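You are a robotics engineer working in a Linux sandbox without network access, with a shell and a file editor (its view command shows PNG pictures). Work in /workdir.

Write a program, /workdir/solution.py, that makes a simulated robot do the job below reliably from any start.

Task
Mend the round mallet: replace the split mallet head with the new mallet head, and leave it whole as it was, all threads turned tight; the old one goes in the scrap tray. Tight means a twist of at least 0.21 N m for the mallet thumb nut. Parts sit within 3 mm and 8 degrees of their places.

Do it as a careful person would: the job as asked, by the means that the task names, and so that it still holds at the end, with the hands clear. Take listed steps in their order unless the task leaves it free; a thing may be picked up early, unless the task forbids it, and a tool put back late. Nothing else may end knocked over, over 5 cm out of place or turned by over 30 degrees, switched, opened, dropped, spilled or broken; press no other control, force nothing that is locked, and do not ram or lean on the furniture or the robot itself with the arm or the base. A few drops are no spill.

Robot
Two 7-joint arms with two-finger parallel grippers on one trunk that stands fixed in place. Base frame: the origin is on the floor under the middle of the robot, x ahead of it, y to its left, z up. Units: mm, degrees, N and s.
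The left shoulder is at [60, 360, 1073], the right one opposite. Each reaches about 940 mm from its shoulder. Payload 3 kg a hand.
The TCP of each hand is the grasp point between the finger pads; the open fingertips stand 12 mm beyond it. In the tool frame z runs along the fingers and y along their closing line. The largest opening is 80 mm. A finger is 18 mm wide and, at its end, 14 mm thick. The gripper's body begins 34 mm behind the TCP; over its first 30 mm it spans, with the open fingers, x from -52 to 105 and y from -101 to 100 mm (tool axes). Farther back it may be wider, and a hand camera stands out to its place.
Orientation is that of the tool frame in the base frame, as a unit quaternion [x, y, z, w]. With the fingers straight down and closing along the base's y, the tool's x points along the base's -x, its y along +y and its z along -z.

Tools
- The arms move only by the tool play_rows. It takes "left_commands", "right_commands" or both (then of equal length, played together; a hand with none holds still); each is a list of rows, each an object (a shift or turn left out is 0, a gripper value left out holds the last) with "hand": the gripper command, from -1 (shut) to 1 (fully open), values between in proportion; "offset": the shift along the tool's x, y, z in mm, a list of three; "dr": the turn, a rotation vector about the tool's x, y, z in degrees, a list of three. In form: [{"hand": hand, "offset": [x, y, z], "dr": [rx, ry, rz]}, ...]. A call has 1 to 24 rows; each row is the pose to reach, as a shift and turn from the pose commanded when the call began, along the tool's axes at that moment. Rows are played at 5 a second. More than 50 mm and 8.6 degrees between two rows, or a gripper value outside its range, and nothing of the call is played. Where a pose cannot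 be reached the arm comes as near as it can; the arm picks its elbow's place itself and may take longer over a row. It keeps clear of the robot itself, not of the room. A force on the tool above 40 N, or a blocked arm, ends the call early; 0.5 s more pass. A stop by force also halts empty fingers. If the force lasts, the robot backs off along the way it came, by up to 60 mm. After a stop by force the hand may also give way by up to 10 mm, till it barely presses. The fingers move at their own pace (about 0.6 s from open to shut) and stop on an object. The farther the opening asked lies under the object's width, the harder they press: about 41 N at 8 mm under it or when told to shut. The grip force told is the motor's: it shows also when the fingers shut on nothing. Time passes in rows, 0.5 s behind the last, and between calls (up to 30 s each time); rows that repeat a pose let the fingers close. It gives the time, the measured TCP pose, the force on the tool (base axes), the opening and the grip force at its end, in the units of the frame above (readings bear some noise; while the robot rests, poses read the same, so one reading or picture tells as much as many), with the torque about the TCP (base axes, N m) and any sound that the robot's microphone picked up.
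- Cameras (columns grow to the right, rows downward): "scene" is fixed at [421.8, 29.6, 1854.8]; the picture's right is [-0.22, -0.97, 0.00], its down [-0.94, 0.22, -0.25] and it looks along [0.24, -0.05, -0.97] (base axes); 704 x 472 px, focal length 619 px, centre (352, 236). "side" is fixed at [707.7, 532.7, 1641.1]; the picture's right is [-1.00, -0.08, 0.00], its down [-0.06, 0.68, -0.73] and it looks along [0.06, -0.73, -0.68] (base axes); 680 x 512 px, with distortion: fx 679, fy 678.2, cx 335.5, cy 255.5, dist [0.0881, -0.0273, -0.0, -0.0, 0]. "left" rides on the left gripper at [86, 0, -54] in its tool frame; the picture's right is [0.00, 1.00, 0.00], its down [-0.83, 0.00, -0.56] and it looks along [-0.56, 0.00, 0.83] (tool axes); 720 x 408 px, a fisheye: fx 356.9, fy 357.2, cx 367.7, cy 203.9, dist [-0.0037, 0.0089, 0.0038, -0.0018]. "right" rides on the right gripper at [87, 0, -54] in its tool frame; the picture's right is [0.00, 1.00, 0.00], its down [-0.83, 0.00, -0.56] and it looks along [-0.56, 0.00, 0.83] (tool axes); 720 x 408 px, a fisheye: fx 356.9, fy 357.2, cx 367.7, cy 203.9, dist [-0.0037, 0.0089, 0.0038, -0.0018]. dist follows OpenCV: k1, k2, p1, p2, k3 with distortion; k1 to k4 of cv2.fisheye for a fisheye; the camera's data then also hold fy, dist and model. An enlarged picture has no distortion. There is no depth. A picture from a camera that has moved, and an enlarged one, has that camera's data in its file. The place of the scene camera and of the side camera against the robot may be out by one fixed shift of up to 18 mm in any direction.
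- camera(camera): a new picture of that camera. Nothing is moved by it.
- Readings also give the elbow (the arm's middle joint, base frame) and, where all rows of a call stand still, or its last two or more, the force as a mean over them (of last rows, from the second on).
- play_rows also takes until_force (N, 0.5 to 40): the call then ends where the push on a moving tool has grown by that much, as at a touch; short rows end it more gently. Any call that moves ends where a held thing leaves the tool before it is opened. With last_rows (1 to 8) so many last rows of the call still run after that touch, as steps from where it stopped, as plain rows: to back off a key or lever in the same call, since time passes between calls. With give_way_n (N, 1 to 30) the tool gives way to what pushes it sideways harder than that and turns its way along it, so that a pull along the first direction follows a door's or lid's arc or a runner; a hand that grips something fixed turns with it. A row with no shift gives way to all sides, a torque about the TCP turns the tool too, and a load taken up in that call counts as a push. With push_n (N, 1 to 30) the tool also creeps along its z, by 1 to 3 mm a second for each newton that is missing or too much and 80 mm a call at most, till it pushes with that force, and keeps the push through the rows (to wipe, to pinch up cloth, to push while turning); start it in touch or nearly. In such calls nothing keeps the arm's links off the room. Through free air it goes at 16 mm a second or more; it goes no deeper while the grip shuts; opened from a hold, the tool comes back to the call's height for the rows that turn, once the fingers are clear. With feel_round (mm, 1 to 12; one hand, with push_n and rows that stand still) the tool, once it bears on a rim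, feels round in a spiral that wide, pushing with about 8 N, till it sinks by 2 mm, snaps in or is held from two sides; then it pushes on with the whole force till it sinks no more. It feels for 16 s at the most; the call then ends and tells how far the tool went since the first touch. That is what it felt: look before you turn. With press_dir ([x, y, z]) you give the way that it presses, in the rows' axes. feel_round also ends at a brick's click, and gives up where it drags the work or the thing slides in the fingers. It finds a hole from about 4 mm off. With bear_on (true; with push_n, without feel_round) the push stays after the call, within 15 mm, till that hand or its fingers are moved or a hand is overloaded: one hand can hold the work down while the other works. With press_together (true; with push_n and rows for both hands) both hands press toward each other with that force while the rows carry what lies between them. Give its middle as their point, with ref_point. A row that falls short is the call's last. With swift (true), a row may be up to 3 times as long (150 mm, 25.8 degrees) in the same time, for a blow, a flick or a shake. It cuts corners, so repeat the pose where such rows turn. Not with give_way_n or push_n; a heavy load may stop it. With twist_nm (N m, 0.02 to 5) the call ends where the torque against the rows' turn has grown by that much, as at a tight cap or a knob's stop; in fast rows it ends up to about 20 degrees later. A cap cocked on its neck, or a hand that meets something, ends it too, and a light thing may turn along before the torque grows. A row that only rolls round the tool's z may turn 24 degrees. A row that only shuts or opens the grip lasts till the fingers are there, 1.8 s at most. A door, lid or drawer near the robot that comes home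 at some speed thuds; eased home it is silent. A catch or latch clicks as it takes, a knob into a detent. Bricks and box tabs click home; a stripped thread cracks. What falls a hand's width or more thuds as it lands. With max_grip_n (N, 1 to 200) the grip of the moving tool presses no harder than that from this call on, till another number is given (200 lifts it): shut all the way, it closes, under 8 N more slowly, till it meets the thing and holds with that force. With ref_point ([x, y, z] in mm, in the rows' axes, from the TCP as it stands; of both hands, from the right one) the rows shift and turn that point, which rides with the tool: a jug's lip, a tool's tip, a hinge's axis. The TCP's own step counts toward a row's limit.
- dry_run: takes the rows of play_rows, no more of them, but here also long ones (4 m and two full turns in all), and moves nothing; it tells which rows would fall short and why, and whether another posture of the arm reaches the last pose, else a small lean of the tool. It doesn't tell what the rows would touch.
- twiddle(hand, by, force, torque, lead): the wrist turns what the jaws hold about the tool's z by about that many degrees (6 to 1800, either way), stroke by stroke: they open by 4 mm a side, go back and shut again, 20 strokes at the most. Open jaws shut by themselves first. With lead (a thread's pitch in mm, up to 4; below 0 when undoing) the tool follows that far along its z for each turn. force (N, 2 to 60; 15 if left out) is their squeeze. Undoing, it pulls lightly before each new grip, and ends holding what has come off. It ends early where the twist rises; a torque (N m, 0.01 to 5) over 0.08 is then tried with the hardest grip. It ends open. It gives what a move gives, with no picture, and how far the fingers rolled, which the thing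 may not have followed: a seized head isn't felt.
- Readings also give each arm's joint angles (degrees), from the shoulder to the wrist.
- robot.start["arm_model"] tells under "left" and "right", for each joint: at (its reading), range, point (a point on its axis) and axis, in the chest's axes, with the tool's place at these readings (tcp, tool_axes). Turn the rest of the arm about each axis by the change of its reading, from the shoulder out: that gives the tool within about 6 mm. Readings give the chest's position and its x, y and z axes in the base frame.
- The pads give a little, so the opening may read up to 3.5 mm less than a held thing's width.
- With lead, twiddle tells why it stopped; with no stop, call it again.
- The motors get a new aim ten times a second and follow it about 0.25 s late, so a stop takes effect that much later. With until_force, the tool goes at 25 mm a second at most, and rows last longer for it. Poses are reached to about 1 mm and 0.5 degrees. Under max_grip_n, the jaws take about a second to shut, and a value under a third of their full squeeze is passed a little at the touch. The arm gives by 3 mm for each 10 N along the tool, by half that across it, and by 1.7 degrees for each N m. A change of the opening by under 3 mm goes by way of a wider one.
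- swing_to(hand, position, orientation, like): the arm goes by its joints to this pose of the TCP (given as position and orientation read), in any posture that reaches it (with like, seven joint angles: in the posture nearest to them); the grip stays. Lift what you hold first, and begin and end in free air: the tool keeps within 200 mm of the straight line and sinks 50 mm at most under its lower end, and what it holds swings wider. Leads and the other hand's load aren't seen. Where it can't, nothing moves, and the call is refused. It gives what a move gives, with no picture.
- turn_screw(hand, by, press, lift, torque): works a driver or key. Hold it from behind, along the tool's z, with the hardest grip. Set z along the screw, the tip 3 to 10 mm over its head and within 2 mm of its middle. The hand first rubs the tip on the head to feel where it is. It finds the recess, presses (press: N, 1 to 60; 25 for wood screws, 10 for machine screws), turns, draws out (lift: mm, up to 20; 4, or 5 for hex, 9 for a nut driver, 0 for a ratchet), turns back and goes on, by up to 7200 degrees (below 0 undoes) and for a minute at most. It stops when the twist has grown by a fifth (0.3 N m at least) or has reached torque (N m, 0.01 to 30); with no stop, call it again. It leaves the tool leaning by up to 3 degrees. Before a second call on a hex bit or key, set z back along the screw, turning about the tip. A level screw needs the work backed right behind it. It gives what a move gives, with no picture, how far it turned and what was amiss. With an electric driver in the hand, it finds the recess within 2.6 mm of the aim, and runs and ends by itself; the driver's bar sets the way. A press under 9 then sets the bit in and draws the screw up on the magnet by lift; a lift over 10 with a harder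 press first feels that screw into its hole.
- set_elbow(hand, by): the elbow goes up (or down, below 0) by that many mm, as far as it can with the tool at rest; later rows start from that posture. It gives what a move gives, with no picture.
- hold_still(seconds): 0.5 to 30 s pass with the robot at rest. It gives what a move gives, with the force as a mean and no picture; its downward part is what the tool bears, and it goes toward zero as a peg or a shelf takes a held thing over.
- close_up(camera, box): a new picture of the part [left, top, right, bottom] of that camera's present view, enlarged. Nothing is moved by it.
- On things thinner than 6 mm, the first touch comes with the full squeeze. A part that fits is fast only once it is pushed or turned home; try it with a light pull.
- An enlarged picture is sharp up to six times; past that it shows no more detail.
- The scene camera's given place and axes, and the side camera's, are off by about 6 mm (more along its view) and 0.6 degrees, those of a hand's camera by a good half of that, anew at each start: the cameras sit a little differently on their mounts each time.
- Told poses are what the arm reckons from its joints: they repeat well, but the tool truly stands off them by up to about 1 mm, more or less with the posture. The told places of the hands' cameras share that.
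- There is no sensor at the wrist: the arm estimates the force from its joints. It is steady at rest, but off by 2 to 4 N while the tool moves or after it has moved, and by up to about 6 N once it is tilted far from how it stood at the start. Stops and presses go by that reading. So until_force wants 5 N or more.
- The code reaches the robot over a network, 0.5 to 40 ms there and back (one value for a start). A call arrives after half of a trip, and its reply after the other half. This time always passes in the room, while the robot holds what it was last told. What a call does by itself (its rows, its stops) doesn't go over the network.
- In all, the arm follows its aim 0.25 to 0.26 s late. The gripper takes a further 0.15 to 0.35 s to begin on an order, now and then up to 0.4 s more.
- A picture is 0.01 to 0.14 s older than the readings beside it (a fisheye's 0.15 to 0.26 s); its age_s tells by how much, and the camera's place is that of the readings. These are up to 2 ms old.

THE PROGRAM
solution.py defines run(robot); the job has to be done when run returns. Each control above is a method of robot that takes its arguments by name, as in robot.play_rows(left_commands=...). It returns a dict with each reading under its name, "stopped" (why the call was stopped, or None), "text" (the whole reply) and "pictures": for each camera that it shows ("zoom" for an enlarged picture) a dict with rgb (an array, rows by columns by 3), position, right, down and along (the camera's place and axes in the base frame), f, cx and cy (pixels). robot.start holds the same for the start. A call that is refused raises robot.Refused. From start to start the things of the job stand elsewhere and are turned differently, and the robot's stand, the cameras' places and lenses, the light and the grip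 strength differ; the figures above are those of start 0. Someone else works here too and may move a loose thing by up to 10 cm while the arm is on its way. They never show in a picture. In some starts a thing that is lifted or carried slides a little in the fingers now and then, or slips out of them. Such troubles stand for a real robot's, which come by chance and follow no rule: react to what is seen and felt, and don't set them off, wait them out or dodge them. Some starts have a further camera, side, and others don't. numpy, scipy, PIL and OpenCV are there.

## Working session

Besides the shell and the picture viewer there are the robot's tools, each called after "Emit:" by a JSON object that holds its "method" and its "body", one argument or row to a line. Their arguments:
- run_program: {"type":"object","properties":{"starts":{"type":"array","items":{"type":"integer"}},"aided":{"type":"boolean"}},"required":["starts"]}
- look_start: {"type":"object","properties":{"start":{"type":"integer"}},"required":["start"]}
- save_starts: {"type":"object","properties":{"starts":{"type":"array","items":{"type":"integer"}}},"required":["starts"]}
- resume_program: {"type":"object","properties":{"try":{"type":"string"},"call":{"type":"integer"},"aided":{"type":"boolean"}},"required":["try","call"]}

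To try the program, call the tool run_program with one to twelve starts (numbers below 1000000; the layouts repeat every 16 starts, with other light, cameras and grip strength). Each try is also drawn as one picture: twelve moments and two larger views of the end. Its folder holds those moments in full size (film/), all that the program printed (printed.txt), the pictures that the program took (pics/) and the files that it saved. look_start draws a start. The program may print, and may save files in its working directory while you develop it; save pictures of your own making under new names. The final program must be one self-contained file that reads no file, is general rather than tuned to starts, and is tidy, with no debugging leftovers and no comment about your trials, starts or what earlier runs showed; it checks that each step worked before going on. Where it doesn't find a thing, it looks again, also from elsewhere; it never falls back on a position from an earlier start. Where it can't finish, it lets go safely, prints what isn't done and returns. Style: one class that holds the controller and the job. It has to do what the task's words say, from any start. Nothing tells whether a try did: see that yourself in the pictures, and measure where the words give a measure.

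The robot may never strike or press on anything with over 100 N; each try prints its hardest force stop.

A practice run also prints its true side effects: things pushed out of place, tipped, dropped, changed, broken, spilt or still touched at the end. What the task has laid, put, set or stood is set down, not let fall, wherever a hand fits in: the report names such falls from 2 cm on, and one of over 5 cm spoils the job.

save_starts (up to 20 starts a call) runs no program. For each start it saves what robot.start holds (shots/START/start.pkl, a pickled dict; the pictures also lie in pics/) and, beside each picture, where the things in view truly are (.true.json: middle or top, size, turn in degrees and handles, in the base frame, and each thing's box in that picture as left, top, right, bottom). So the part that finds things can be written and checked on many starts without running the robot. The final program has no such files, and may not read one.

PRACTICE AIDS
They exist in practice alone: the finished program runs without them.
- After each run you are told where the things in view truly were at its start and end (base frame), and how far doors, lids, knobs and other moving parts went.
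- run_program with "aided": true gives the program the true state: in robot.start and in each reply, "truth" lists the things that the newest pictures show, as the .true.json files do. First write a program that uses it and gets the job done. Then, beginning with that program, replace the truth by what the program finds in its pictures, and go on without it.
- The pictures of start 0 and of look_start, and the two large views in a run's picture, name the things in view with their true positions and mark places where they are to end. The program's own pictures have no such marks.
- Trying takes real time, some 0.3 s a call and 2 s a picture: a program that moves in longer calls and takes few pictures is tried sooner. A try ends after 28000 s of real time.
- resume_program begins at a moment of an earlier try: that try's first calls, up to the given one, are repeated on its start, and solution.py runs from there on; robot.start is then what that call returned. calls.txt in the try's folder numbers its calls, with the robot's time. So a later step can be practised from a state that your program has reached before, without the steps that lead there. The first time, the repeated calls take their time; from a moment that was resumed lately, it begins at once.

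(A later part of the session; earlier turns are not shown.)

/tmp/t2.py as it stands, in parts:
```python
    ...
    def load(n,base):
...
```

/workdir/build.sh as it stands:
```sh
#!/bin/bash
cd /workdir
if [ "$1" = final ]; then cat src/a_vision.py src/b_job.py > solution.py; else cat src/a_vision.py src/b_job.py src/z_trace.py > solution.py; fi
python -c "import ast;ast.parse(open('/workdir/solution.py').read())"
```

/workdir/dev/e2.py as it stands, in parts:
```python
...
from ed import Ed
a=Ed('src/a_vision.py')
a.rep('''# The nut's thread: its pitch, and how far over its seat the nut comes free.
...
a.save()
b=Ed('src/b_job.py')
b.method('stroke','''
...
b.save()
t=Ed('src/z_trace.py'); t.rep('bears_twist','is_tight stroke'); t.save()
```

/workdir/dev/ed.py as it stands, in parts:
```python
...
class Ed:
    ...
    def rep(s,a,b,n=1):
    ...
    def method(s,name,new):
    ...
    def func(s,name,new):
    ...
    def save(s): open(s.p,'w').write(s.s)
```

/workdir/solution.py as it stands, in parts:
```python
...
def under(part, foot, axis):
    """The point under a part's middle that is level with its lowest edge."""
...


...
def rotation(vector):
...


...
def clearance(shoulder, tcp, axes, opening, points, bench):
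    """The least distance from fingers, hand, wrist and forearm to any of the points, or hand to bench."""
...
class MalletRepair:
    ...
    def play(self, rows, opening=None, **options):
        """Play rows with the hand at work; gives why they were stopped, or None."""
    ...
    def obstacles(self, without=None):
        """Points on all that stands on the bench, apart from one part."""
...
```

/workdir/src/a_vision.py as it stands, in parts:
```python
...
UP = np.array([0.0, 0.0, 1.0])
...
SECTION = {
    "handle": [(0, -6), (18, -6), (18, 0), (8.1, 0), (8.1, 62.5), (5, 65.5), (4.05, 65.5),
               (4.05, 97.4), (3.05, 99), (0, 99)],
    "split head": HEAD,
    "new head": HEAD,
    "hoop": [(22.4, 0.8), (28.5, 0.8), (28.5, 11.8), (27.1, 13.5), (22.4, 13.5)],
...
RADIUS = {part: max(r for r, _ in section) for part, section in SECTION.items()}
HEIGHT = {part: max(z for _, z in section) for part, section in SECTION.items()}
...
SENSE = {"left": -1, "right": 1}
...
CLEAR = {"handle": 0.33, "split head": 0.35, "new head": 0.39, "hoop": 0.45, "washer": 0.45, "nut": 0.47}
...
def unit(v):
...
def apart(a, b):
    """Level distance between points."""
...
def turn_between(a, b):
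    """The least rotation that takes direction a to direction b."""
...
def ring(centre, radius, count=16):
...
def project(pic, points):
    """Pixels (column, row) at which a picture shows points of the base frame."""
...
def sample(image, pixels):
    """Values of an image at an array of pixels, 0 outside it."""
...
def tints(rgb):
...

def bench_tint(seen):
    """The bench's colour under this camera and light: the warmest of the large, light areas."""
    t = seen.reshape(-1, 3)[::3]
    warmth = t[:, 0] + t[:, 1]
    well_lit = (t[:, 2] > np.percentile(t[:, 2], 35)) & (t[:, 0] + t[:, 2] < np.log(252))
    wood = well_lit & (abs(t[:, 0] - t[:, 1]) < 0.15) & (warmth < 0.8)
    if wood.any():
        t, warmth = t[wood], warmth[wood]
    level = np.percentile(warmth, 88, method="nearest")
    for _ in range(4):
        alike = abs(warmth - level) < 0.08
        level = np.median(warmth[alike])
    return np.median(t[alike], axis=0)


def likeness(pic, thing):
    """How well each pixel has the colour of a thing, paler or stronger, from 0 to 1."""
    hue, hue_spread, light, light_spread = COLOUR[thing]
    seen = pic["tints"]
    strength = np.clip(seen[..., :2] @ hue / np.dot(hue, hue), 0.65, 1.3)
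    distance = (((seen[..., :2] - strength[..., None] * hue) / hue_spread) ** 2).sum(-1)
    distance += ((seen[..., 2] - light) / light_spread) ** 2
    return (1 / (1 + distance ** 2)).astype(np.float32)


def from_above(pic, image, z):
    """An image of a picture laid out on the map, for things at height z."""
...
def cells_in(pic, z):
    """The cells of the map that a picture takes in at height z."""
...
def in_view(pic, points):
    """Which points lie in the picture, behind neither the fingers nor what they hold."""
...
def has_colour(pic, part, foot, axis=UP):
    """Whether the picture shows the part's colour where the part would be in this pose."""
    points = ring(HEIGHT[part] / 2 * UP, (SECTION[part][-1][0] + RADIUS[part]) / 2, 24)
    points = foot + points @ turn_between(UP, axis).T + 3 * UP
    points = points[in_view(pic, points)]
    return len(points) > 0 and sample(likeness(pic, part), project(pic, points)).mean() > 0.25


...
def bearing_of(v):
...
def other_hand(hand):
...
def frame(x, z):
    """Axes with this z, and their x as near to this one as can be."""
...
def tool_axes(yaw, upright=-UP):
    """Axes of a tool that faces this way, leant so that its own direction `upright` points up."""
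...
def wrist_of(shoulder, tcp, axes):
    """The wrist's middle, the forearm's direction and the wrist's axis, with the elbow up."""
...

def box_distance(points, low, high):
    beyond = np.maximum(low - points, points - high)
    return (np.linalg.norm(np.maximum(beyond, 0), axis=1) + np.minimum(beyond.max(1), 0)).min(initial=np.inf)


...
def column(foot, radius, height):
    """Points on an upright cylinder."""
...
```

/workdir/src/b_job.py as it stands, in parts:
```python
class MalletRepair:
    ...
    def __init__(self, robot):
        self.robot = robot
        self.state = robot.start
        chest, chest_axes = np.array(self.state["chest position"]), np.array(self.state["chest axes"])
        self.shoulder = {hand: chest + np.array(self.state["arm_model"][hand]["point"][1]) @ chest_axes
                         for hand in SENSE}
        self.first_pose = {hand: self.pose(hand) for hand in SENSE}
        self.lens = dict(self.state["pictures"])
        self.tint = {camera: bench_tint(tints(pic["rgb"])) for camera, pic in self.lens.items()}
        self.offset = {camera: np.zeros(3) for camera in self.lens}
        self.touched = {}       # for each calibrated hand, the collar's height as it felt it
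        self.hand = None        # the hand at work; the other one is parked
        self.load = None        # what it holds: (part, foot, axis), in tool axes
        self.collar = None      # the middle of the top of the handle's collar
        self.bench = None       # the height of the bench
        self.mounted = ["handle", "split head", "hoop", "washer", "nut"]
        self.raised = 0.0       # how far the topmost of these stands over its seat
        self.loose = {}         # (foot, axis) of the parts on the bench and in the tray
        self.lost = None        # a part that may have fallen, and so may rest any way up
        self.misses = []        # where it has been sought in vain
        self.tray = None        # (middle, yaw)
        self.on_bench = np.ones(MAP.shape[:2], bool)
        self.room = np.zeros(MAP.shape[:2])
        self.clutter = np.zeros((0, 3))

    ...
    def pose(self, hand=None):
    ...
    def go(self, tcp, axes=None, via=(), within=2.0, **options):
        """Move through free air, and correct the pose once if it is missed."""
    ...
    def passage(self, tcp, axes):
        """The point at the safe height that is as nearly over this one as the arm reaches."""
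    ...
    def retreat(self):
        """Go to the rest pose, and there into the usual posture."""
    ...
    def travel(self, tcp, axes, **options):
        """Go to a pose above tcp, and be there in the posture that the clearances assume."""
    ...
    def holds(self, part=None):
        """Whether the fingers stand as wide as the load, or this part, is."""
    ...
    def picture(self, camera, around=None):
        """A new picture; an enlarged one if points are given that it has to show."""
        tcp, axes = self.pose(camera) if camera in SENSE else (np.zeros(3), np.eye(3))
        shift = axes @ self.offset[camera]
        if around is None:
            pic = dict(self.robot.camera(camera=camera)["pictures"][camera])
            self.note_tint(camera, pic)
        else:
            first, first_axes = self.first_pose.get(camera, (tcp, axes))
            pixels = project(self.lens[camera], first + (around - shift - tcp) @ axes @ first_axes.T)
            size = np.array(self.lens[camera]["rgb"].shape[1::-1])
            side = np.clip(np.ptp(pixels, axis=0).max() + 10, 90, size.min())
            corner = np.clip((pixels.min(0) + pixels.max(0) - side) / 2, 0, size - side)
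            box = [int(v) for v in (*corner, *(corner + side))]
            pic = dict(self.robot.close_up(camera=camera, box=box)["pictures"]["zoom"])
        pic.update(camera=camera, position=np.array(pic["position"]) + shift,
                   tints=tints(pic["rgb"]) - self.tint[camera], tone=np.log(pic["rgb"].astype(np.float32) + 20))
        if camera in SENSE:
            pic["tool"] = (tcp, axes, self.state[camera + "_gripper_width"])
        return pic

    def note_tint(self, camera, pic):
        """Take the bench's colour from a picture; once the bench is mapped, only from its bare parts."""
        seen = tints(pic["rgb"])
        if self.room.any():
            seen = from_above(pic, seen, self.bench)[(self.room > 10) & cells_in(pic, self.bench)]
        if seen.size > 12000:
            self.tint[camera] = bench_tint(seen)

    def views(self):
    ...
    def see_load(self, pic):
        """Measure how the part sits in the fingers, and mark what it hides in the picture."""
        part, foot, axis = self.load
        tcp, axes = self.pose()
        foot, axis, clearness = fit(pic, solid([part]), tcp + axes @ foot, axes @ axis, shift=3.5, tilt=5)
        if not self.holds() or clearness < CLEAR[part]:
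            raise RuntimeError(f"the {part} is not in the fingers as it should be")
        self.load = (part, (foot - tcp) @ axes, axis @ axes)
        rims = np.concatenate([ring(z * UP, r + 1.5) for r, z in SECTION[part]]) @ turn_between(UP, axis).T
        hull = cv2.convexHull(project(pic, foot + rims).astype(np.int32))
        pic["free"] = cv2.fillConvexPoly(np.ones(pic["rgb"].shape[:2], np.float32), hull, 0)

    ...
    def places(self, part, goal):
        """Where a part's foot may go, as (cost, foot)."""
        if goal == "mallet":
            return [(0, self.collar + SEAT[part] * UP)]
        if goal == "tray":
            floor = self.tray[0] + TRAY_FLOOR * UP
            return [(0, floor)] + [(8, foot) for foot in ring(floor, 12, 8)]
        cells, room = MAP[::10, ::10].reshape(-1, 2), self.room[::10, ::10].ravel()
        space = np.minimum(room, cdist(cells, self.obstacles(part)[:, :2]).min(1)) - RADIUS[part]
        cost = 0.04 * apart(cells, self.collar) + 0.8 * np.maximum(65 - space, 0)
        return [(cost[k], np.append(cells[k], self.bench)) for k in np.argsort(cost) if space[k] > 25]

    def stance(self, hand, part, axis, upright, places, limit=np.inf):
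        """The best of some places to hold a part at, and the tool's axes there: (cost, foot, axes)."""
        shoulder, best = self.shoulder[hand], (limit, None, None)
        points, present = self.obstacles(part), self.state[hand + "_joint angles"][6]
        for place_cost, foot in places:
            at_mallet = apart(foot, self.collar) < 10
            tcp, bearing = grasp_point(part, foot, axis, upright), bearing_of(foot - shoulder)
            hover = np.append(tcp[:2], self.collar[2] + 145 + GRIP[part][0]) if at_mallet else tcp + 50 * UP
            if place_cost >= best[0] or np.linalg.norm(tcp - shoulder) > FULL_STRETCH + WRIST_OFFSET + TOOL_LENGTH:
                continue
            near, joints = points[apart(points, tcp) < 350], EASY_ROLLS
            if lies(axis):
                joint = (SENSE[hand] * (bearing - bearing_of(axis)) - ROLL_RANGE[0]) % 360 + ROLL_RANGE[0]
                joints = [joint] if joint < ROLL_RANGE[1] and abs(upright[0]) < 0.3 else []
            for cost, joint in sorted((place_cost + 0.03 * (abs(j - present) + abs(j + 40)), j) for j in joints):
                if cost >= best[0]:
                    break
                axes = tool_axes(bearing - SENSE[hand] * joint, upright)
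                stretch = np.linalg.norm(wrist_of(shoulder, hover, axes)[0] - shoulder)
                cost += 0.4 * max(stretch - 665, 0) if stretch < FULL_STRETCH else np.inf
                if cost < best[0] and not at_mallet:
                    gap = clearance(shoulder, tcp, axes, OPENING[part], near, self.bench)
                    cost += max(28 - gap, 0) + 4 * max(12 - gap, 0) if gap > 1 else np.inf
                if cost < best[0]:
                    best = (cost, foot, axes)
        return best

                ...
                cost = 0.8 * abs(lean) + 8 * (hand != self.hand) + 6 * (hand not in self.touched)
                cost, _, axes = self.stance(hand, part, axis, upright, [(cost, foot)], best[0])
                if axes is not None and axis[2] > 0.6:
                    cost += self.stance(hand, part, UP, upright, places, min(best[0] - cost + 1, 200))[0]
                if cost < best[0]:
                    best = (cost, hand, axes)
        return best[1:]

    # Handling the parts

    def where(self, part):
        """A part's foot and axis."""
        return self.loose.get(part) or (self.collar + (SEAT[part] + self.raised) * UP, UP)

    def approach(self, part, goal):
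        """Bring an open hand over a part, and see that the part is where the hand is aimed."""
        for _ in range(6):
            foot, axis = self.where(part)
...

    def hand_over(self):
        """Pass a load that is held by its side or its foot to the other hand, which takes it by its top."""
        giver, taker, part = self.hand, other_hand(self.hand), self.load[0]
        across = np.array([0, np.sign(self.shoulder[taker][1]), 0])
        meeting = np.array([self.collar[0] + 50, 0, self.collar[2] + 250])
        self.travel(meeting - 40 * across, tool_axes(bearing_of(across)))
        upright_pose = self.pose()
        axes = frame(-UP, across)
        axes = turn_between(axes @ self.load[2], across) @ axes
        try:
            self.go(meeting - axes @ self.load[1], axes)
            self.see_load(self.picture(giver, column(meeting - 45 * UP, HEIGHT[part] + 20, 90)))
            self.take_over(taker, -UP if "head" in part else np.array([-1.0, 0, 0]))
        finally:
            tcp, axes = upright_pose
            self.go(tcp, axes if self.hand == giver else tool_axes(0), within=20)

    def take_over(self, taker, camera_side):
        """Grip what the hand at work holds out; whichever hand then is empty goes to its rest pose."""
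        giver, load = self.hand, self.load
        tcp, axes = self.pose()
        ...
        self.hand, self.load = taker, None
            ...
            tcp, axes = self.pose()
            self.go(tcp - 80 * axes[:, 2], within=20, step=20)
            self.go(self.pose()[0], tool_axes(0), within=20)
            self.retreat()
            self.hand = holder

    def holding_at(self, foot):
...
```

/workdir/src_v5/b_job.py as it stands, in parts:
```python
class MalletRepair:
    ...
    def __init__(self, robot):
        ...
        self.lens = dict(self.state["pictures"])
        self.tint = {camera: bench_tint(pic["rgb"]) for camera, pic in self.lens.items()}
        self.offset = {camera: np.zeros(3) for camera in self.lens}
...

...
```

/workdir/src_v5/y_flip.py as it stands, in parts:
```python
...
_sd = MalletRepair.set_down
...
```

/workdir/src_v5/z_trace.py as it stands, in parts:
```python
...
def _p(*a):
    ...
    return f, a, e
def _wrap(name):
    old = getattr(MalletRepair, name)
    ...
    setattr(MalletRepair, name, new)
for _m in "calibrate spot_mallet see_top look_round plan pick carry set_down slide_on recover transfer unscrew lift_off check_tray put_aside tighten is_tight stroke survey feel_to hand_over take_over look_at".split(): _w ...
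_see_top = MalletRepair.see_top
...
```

```bash
cd /workdir && cat > /tmp/e6.py <<'EOF'
import sys; sys.path.insert(0,'dev')
from ed import Ed
a=Ed('src/a_vision.py')
a.func('bench_tint','''
def warmest(t):
    """The warmest of the frequent, wooden colours among some tints."""
    warmth = t[:, 0] + t[:, 1]
    wood = (abs(t[:, 0] - t[:, 1]) < 0.15) & (warmth < 0.8)
    if wood.any():
        t, warmth = t[wood], warmth[wood]
    level = np.percentile(warmth, 88, method="nearest")
    for _ in range(4):
        alike = abs(warmth - level) < 0.08
        level = np.median(warmth[alike])
    return np.median(t[alike], axis=0)


def bench_tint(rgb):
    """The bench's colour under this camera and light: the warmest of the large, light areas."""
    t = tints(rgb).reshape(-1, 3)[::7]
    return warmest(t[t[:, 2] >= np.percentile(t[:, 2], 35)])
''')
a.rep('''def likeness(pic, thing):
    """How well each pixel has the colour of a thing, paler or stronger, from 0 to 1."""''','''def likeness(pic, thing, shade=0.0):
    """How well each pixel has the colour of a thing, paler, stronger or in so much shade, from 0 to 1."""''')
a.rep('''    distance += ((seen[..., 2] - light) / light_spread) ** 2
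''','''    distance += ((seen[..., 2] - np.clip(seen[..., 2], light - shade, light)) / light_spread) ** 2
''')
a.rep("sample(likeness(pic, part), project(pic, points)).mean() > 0.25","sample(likeness(pic, part, shade=0.7), project(pic, points)).mean() > 0.25")
a.rep('''def box_distance(''','''def stretch_of(shoulder, tcp, axes):
    return np.linalg.norm(wrist_of(shoulder, tcp, axes)[0] - shoulder)


def box_distance(''')
a.save()
b=Ed('src/b_job.py')
b.rep('''bench_tint(tints(pic["rgb"])) for camera''','''bench_tint(pic["rgb"]) for camera''')
b.method('note_tint','''
    def note_tint(self, camera, pic):
        """Take the bench's colour from a picture; once the bench is mapped, only from its bare parts."""
        if not self.room.any():
            self.tint[camera] = bench_tint(pic["rgb"])
        elif (bare := (self.room > 10) & cells_in(pic, self.bench)).sum() > 4000:
            self.tint[camera] = warmest(from_above(pic, tints(pic["rgb"]), self.bench)[bare])
''')
b.rep("if not self.holds() or clearness < CLEAR[part]:","if not self.holds() or clearness < CLEAR[part] - 0.12:")
b.rep("stretch = np.linalg.norm(wrist_of(shoulder, hover, axes)[0] - shoulder)","stretch = stretch_of(shoulder, hover, axes)")
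b.rep('''        cost = 0.04 * apart(cells, self.collar) + 0.8 * np.maximum(65 - space, 0)
''','''        cost = 0.04 * apart(cells, self.collar) + 0.8 * np.maximum(65 - space, 0) + 0.2 * np.maximum(130 - room, 0)
''')
b.rep('''    # Handling the parts
''','''    def meeting_point(self, axes):
        """A point high over a clear part of the bench, near the load, that each hand reaches with its axes."""
        def cost(place):
            excess = sum(max(stretch_of(self.shoulder[hand], place[1], axes[hand]) - 640, 0) for hand in SENSE)
            return place[0] + 0.04 * apart(place[1], self.pose()[0]) + excess

        height = self.collar[2] + 250
        places = [(value, np.append(foot[:2], height)) for value, foot in self.places(self.load[0], "bench")]
        return min([*places, (100, np.array([self.collar[0], 0, height]))], key=cost)[1]

    # Handling the parts
''')
b.method('hand_over','''
    def hand_over(self):
        """Pass a load that is held by its side or its foot to the other hand, which takes it by its top."""
        giver, taker = self.hand, other_hand(self.hand)
        part, foot, axis = self.load
        across = np.array([0, np.sign(self.shoulder[taker][1]), 0])
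        offered, level = unit(across + (1 - abs(axis[2])) * UP), frame(-UP, across)
        axes = {giver: turn_between(level @ axis, offered) @ level,
                taker: frame(-UP if "head" in part else np.array([-1.0, 0, 0]), -offered)}
        upright = {giver: tool_axes(bearing_of(across)), taker: tool_axes(0)}
        meeting = self.meeting_point(axes)
        self.travel(self.passage(meeting, upright[giver]), upright[giver])
        try:
            self.go(meeting - axes[giver] @ (foot + axis * HEIGHT[part] / 2), axes[giver])
            self.see_load(self.picture(giver, column(meeting - 45 * UP, HEIGHT[part] / 2 + 25, 90)))
            self.take_over(taker, axes[taker][:, 0])
        finally:
            self.go(self.passage(meeting, upright[self.hand]), upright[self.hand], within=20)
''')
b.rep('''            self.go(tcp - 80 * axes[:, 2], within=20, step=20)
            self.go(self.pose()[0], tool_axes(0), within=20)
            self.retreat()
''','''            self.go(tcp - 80 * axes[:, 2], within=20, step=20)
            aside = self.pose()[0] + [0, 120 * np.sign(self.shoulder[self.hand][1]), 0]
            self.go(self.passage(aside, tool_axes(0)), tool_axes(0), within=20)
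            self.retreat()
''')
b.save()
z=Ed('src/z_trace.py')
z.rep("def _wrap(name):",'''_hc = has_colour
def has_colour(pic, part, foot, axis=UP):
    q = foot + ring(HEIGHT[part] / 2 * UP, (SECTION[part][-1][0] + RADIUS[part]) / 2, 24) @ turn_between(UP, axis).T + 3 * UP
    q = q[in_view(pic, q)]
    if len(q): _p("colour#%d" % pic["n"], pic["camera"], part, "%.2f" % sample(likeness(pic, part, 0.7), project(pic, q)).mean(), np.median(sample(pic["tints"], project(pic, q)), 0).round(2).tolist().__repr__()[:0] + " ".join("%.2f" % v for v in np.median(sample(pic["tints"], project(pic, q)), 0)))
    return _hc(pic, part, foot, axis)
def _wrap(name):''')
z.rep("hand_over take_over","hand_over meeting_point take_over")
z.save()
EOF
python /tmp/e6.py; cat > dev/c4.py <<'EOF'
import sys,glob,json,pickle
exec(open('src/a_vision.py').read())
np.set_printoptions(precision=2,suppress=True,linewidth=200)
tot=[]
for d in sorted(sum((glob.glob(a) for a in sys.argv[1:]),[])):
    st=pickle.load(open(sorted(glob.glob(d+'/state*.pkl'))[0],'rb')); room=st['room'].astype(float); rows={}
    for f in sorted(glob.glob(d+'/pics/*.json')):
        cam=f.split('_')[-1][:-5]
        if cam not in('left','right','scene') or '/000_' in f: continue
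        p=json.load(open(f)); pic=dict(st['lens'][cam]); pic['rgb']=cv2.imread(f[:-4]+'png')[:,:,::-1]
        for k in('position','right','down','along'): pic[k]=np.array(p[k])
        s=from_above(pic,tints(pic['rgb']),850.)[(room>10)&cells_in(pic,850.)]
        if len(s)>4000: rows.setdefault(cam,[]).append(np.r_[bench_tint(pic['rgb']),warmest(s)])
    for cam,r in rows.items():
        r=np.array(r); m=np.median(r[:,:3],0); e=np.abs(r[:,3:]-m); tot.append(r[:,3:]-m)
        if e[:,:2].max()>0.035 or e[:,2].max()>0.3: print(d[5:],cam,'old',m,'old err',np.abs(r[:,:3]-m).max(0),'new err',e.max(0))
tot=np.vstack(tot); print(len(tot),tot.mean(0),tot.std(0))
EOF
python dev/c4.py 'runs/031_*' 'runs/030_*' 'runs/020_*' 'runs/028_*'; cat src/y_flip.py
```

```text
020_start104 right old [0.18 0.23 5.24] old err [0.02 0.02 0.14] new err [0.05 0.01 0.18]
020_start111 right old [0.24 0.28 5.03] old err [0.02 0.02 0.11] new err [0.03 0.04 0.08]
028_start122 left old [0.19 0.26 4.76] old err [0.04 0.04 0.16] new err [0.04 0.03 0.16]
031_start143 right old [0.2  0.22 5.06] old err [0.06 0.06 0.1 ] new err [0.07 0.07 0.19]
031_start143 left old [0.22 0.25 5.06] old err [0.04 0.04 0.15] new err [0.04 0.02 0.11]
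914 [0.   0.   0.02] [0.01 0.01 0.05]

# ---- development: put parts down the wrong way up on purpose
_dropped = set()
def _drop(self):
    part, foot, axis = self.load; _dropped.add(part)
    if "head" in part:
        _sd(self, "bench"); foot = self.loose[part][0]; axes = self.pose()[1]
        cells = MAP[::4, ::4].reshape(-1, 2); way = max(ring(0, 1, 12), key=lambda w: min(self.room.ravel()[apart(MAP, foot + 80 * w).argmin()], apart(self.obstacles(part), foot + 80 * w).min()))
        top = foot + 74 * UP
        self.go(top - 48 * way + 40 * UP, opening=0); self.go(top - 48 * way); self.follow([(top + 20 * way, axes)], step=8)
        _p("DROPPED", part); raise RuntimeError("knocked over on purpose")
    me = self.hand
    if other_hand(me) not in self.touched: raise SystemExit("calibrate first")
    self.load = (part, foot + HEIGHT[part] * axis, -axis)
    self.see_load = lambda pic: None
    try:
        self.hand_over()
    finally:
        del self.see_load
    place = self.carry("bench")
    self.go(*self.holding_at(place + 35 * UP), step=20)
    self.feel_to(*self.holding_at(place - 8 * UP))
    self.let_go(); _p("DROPPED", part, place)
    raise RuntimeError("flipped on purpose")
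_sd = MalletRepair.set_down
def _sd2(self, goal):
    if self.load[0] not in _dropped: _drop(self)
    return _sd(self, goal)
MalletRepair.set_down = _sd2
_so = MalletRepair.slide_on
def _so2(self):
    if self.load[0] not in _dropped: _drop(self)
    return _so(self)
MalletRepair.slide_on = _so2
_fo = MalletRepair.find_others
def _fo2(self):
    self.use("left"); self.use("right"); _fo(self)
MalletRepair.find_others = _fo2
```

```bash
cd /workdir && python - <<'EOF'
s=open('src/y_flip.py').read()
a=s.index('        _sd(self, "bench"); foot'); b=s.index('    me = self.hand')
s=s[:a]+'''        rng = np.random.default_rng(int(abs(self.first_pose["left"][0] @ [7, 13, 29]) * 10) + len(part))
        sh = self.shoulder[self.hand]; best = None
        for c, place in self.places(part, "bench"):
            for turn in (100, 120, 140, -100, -120, -140, 170):
                yaw = bearing_of(place - sh) + turn
                if not -180 < (SENSE[self.hand] * -turn + 188) % 360 - 188 < 90: continue
                ax = tool_axes(yaw, rotation([0, _WAY * 58, 0]) @ -UP); tcp = place + 60 * UP
                if stretch_of(sh, tcp + 60 * UP, ax) > 670 or clearance(sh, tcp, ax, 80, self.obstacles(part), self.bench) < 15: continue
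                k = c + rng.uniform(0, 10)
                if best is None or k < best[0]: best = (k, place, ax, yaw)
            if best and c > best[0]: break
        _, place, ax, yaw = best
        self.travel(place + 60 * UP, tool_axes(yaw), within=8); self.go(place + 160 * UP, ax, within=8)
        low = under(part, ax @ foot, ax @ axis)[2]
        self.go(place + (3 - low) * UP, ax, step=15, within=5); self.play([{}, {}, {}, {}], 80)
        self.go(self.pose()[0] + 150 * UP, step=15, within=20); self.go(self.pose()[0], tool_axes(yaw), within=20)
        _p("DROPPED", part); raise RuntimeError("laid down on purpose")
'''+s[b:]+'''
_WAY = 1 if (tool_axes(0, rotation([0, 58, 0]) @ -UP)[2, 0] > 0) else -1
_dropped |= {"washer"}
'''
open('src/y_lay.py','w').write(s)
EOF
./build.sh; cat src/y_lay.py >> solution.py
```

```text
(no output)
```

Emit:
{"method": "run_program", "body": {
  "starts": [129,130,132,142],
  "aided": true
}}

```text
start 129: the program ran to its end; ended at 575 s after 300 calls; force stops 0; side effects: none; picture: runs/032_start129/film.png
truly, at the start (base frame, mm): new mallet head middle [732.0, 90.0, 886.0], turned 161.0 degrees; brass hoop middle [665.0, -80.0, 1031.0], turned -90.0 degrees; crown washer middle [665.0, -80.0, 1044.0], turned -90.0 degrees; mallet thumb nut middle [665.0, -80.0, 1057.0], turned -90.0 degrees; split mallet head middle [665.0, -80.0, 1002.0], turned -90.0 degrees; mallet scrap top [867.0, -65.0, 854.0], turned 91.0 degrees; mallet handle middle [665.0, -80.0, 961.0], turned -90.0 degrees
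truly, at the end (base frame, mm): new mallet head middle [732.0, 90.0, 886.0], turned 161.0 degrees; brass hoop middle [725.0, 440.0, 857.0], turned 124.0 degrees; crown washer middle [799.0, 340.0, 856.0], turned -63.0 degrees; mallet thumb nut middle [726.0, -210.0, 857.0], turned -95.0 degrees; split mallet head middle [851.0, -210.0, 886.0], turned -91.0 degrees; mallet scrap top [867.0, -65.0, 854.0], turned 91.0 degrees
Trying again: flipped on purpose.
Trying again: stopped in row 11 (left hand): the held thing left the tool; the commanded pose is now the measured one.
Trying again: flipped on purpose.
Trying again: the fingers did not get the split head.
Trying again: stopped in row 10 (right hand): the arm was blocked (forearm on something outside); the commanded pose is now the measured one.
Stopped: stopped in row 1 (right hand): the arm was blocked (forearm on something outside); the commanded pose is now the measured one. Not done: put the split head in the tray, put the new head on, put the hoop on, put the washer on, screw the nut tight, check the tray.

start 130: the program ran to its end; ended at 670 s after 367 calls; force stops 0; side effects: none; picture: runs/032_start130/film.png
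truly, at the start (base frame, mm): new mallet head middle [745.0, 4.0, 886.0], turned -178.0 degrees; brass hoop middle [615.0, -130.0, 1031.0], turned -90.0 degrees; crown washer middle [615.0, -130.0, 1044.0], turned -90.0 degrees; mallet thumb nut middle [615.0, -130.0, 1057.0], turned -90.0 degrees; split mallet head middle [615.0, -130.0, 1002.0], turned -90.0 degrees; mallet scrap top [830.0, -253.0, 854.0], turned -90.0 degrees; mallet handle middle [615.0, -130.0, 961.0], turned -90.0 degrees
truly, at the end (base frame, mm): new mallet head middle [745.0, 4.0, 886.0], turned -178.0 degrees; brass hoop middle [600.0, 191.0, 857.0], turned -81.0 degrees; crown washer middle [825.0, 240.0, 856.0], turned -72.0 degrees; mallet thumb nut middle [625.0, -260.0, 857.0], turned -26.0 degrees; split mallet head middle [650.0, 12.0, 878.0], turned 83.0 degrees; mallet scrap top [830.0, -253.0, 854.0], turned -90.0 degrees
Trying again: flipped on purpose.
Trying again: flipped on purpose.
Trying again: laid down on purpose.
Trying again: no hand can get at the split head.
Trying again: no hand can get at the split head.
Trying again: no hand can get at the split head.
Trying again: no hand can get at the split head.
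Stopped: no hand can get at the split head. Not done: put the split head in the tray, put the new head on, put the hoop on, put the washer on, screw the nut tight, check the tray.

start 132: the program ran to its end; ended at 814 s after 430 calls; force stops 0; side effects: none; picture: runs/032_start132/film.png
truly, at the start (base frame, mm): new mallet head middle [556.0, -28.0, 886.0], turned 84.0 degrees; brass hoop middle [565.0, -130.0, 1031.0], turned -90.0 degrees; crown washer middle [565.0, -130.0, 1044.0], turned -90.0 degrees; mallet thumb nut middle [565.0, -130.0, 1057.0], turned -90.0 degrees; split mallet head middle [565.0, -130.0, 1002.0], turned -90.0 degrees; mallet scrap top [753.0, -128.0, 854.0], turned 140.0 degrees; mallet handle middle [565.0, -130.0, 961.0], turned -90.0 degrees
truly, at the end (base frame, mm): new mallet head middle [565.0, -130.0, 1002.0], turned 19.0 degrees; brass hoop middle [564.0, -131.0, 1031.0], turned -85.0 degrees; crown washer middle [565.0, -130.0, 1044.0], turned -91.0 degrees; mallet thumb nut middle [565.0, -130.0, 1057.0], turned 95.0 degrees; split mallet head middle [755.0, -130.0, 890.0], turned -111.0 degrees; mallet scrap top [753.0, -128.0, 854.0], turned 140.0 degrees
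truly, parts that move: right side bench drawer slides from 0 (shut) to 385 (open) mm: 0 at the start, 0 to 0 on the way, 0 at the end
Trying again: flipped on purpose.
Trying again: flipped on purpose.
Trying again: the arm does not reach its pose.
Trying again: laid down on purpose.
Trying again: the hoop is not where it was.
Done: the mallet has its new head and a tight nut, and the split head is in the tray.

start 142: the program ran to its end; ended at 360 s after 222 calls; force stops 0; side effects: mallet nut on the floor; picture: runs/032_start142/film.png
truly, at the start (base frame, mm): new mallet head middle [626.0, -2.0, 886.0], turned 23.0 degrees; brass hoop middle [615.0, 120.0, 1031.0], turned -90.0 degrees; crown washer middle [615.0, 120.0, 1044.0], turned -90.0 degrees; mallet thumb nut middle [615.0, 120.0, 1057.0], turned -90.0 degrees; split mallet head middle [615.0, 120.0, 1002.0], turned -90.0 degrees; mallet scrap top [830.0, -3.0, 854.0], turned -90.0 degrees; mallet handle middle [615.0, 120.0, 961.0], turned -90.0 degrees
truly, at the end (base frame, mm): new mallet head middle [626.0, -2.0, 886.0], turned 23.0 degrees; brass hoop middle [615.0, 120.0, 1031.0], turned -89.0 degrees; crown washer middle [615.0, 120.0, 1044.0], turned -89.0 degrees; mallet thumb nut middle [337.0, 160.0, 7.0], turned -134.0 degrees; split mallet head middle [615.0, 120.0, 1002.0], turned -89.0 degrees; mallet scrap top [830.0, -3.0, 854.0], turned -90.0 degrees
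Trying again: stopped in row 22 (left hand): the held thing left the tool; the commanded pose is now the measured one.
Trying again: no hand can get at the nut.
Trying again: no hand can get at the nut.
Trying again: the nut is not where it was.
Trying again: the nut is not where it was.
Stopped: no hand can get at the nut. Not done: take the nut off, take the washer off, take the hoop off, put the split head in the tray, put the new head on, put the hoop on, put the washer on, screw the nut tight, check the tray.
```

```bash
cd /workdir && f() { grep -v "fit#\|colour#" $1 | cut -c1-230 | sed 's/\[(newhea.*(splhea/(splhea/; s/,(malhan.*//; s/; the commanded.*//'; }; f runs/032_start129/trace.txt | sed -n '/> transfer split head/,$p' | grep -v "look_at\|pic#.*scene" | sed -n '18,48p'; echo; f runs/032_start142/trace.txt | grep -B9 -m1 "!! " | cut -c1-190; echo; f runs/032_start132/trace.txt | grep -B3 -m1 "does not reach" | cut -c1-190; grep -h "< meeting" runs/032_*/trace.txt | cut -c1-70
```

```text
 520.2    > see_top split head range(0, 103, 5)
 520.2     pic#74 call 274 right zoom (splhea,[665,-80],966)
 520.2    < see_top True cpu2.3
 520.2       raised -0.06 collar [664.4 -79.8 966. ]
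 520.2   > pick split head tray
 520.2    > plan split head [664.4 -79.8 965.9] [0. 0. 1.] tray
 520.2    < plan (right,yaw55/lean30.0)
 525.5    > see_top split head
 525.5     pic#75 call 276 right zoom (splhea,[665,-80],966)
 525.5    < see_top True
 525.5       raised 0.08 collar [663.9 -80.8 966. ]
 526.7    > feel_to [ 663.9  -80.8 1041.1] yaw55/lean29.9
 529.6      play r 12 {'until_force': 7} [ 664.2  -80.3 1041. ] F [0.9 1.2 1.4] Tz 0.17 w 75.2 g 0.1 q [ 14  12  10 116  28  29 -53] 
 531.2     play r 1  [ 664.2  -80.3 1041.2] F [0.9 0.9 1.2] Tz 0.18 w 42.9 g 33.5 q [ 14  12  10 116  28  29 -53] 
 531.2    > lift_off split head
 532.5     pic#76 call 281 right zoom (splhea,[664,-81],1002)
 532.5    < lift_off True
 544.4    play r 10  [ 826.5 -209.6  891.5] F [ 5.3  1.6 -4.5] Tz -0.06 w 42.9 g 32.6 q [  44   60  -47   98  -21  -26 -119] ['the right forearm leant on something, up to 45 N', 'stopped in row 10 (right hand): the arm was blocked
 544.4   > recover split head
 545.0     play r 15  [ 827.3 -209.3  891.3] F [ 2.2  1.2 -2. ] Tz 0.09 w 42.9 g 32.9 q [  44   60  -47   98  -21  -26 -119] ['the right forearm leant on something, up to 35 N', 'stopped in row 1 (right hand): the arm was blocked 
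 545.0    !! recover RuntimeError('stopped in row 1 (right hand): the arm was blocked (forearm on something outside)
 545.0   !! transfer RuntimeError('stopped in row 1 (right hand): the arm was blocked (forearm on something outside)
 545.0  > put_aside
 545.0   > set_down bench
 545.0    > carry bench
 556.6     > look_round
 556.6      pic#77 call 290 right wide 
 556.6     < look_round False cpu1.2
 556.6    < carry [ 850. -210.  850.] cpu1.3
 560.4    pic#78 call 292 right zoom (splhea,[851,-210],894)
 561.5    > feel_to [ 850.6 -210.2  917.2] yaw56/lean29.6

 133.1    > stroke -1
 141.1    > stroke -1
 148.8    > lift_off nut
 150.3     pic#17 call 68 left zoom (splhea,[615,120],966)
 150.3    < lift_off True
 150.3   > hand_over
 150.3    > meeting_point pic
 150.3    < meeting_point [ 600.   240.  1215.8]
 157.4     play l 22  [ 599.3  239.6 1215.7] F [-0.1 -0.3  0. ] Tz -0.18 w 0.0 g 27.0 q [-15  -2  27  99   1  82 -78] ['heard: thud, thud, thud', 'stopped in row 22 (left hand): the held thi
 157.4    !! hand_over RuntimeError('stopped in row 22 (left hand): the held thing left the tool

 153.5    < meeting_point [ 650.   40. 1216.]
 230.0    < meeting_point [ 650.  165. 1216.]
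 369.4    < meeting_point [ 650.   40. 1216.]
 449.1    < meeting_point [ 650. -210. 1216.]
 155.5    < meeting_point [ 625.   15. 1216.]
 231.1    < meeting_point [ 625.   15. 1216.]
 327.7    < meeting_point [ 625.    15.  1215.6]
 394.7    < meeting_point [ 625.    15.  1215.6]
 144.6    < meeting_point [ 675.   -10.  1215.9]
 218.5    < meeting_point [ 575.   240.  1215.9]
 315.0    < meeting_point [ 575.   240.  1216.1]
 380.0    < meeting_point [ 575.   240.  1216.1]
 536.9    < meeting_point [ 675.    15.  1215.9]
 150.3    < meeting_point [ 600.   240.  1215.8]
```

```bash
cd /workdir && python - <<'EOF'
import re,glob,numpy as np
for d in sorted(glob.glob('runs/020_*')+glob.glob('runs/024_*')+glob.glob('runs/031_*')):
    L=open(d+'/trace.txt').read().split('\n'); out=[]; part=''
    slips=open(d+'/printed.txt').read().count('left the tool')
    for i,l in enumerate(L):
        if '> transfer' in l: part=l.split('transfer ')[1]
        if '< carry' in l:
            for x in L[i+1:i+4]:
                m=re.search(r'd \[([^\]]*)\] tilt \[([^\]]*)\] e([\d.]+)',x)
                if m:
                    dd=np.array(m[1].split(),float); t=np.array(m[2].split(),float)
                    if np.abs(dd).max()>2.2 or np.abs(t).max()>3: out.append('%s d%s t%s e%s'%(part,dd.tolist(),t.tolist(),m[3]))
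                    break
    if out or slips: print(d[5:],'slips',slips,'|',' | '.join(out).replace(', ',','))
EOF
```

```text
020_start101 slips 1 | 
020_start103 slips 1 | nut bench d[-1.0,-1.3,-3.1] t[0.8,0.9] e0.65
020_start105 slips 2 | 
020_start109 slips 1 | nut mallet d[2.7,-0.6,-0.9] t[0.4,0.0] e0.63
024_start103 slips 3 | 
024_start107 slips 0 | hoop mallet d[-1.4,2.5,1.8] t[-0.3,0.0] e0.64
024_start109 slips 1 | 
031_start125 slips 2 | hoop bench d[-1.1,0.1,-4.3] t[0.3,-0.0] e0.61 | split head tray d[0.8,0.0,-8.0] t[0.6,0.3] e0.48
031_start135 slips 2 | 
031_start136 slips 3 | split head tray d[0.7,1.1,-3.8] t[0.1,-0.0] e0.51
031_start137 slips 1 | 
031_start138 slips 6 | 
031_start139 slips 2 | 
```

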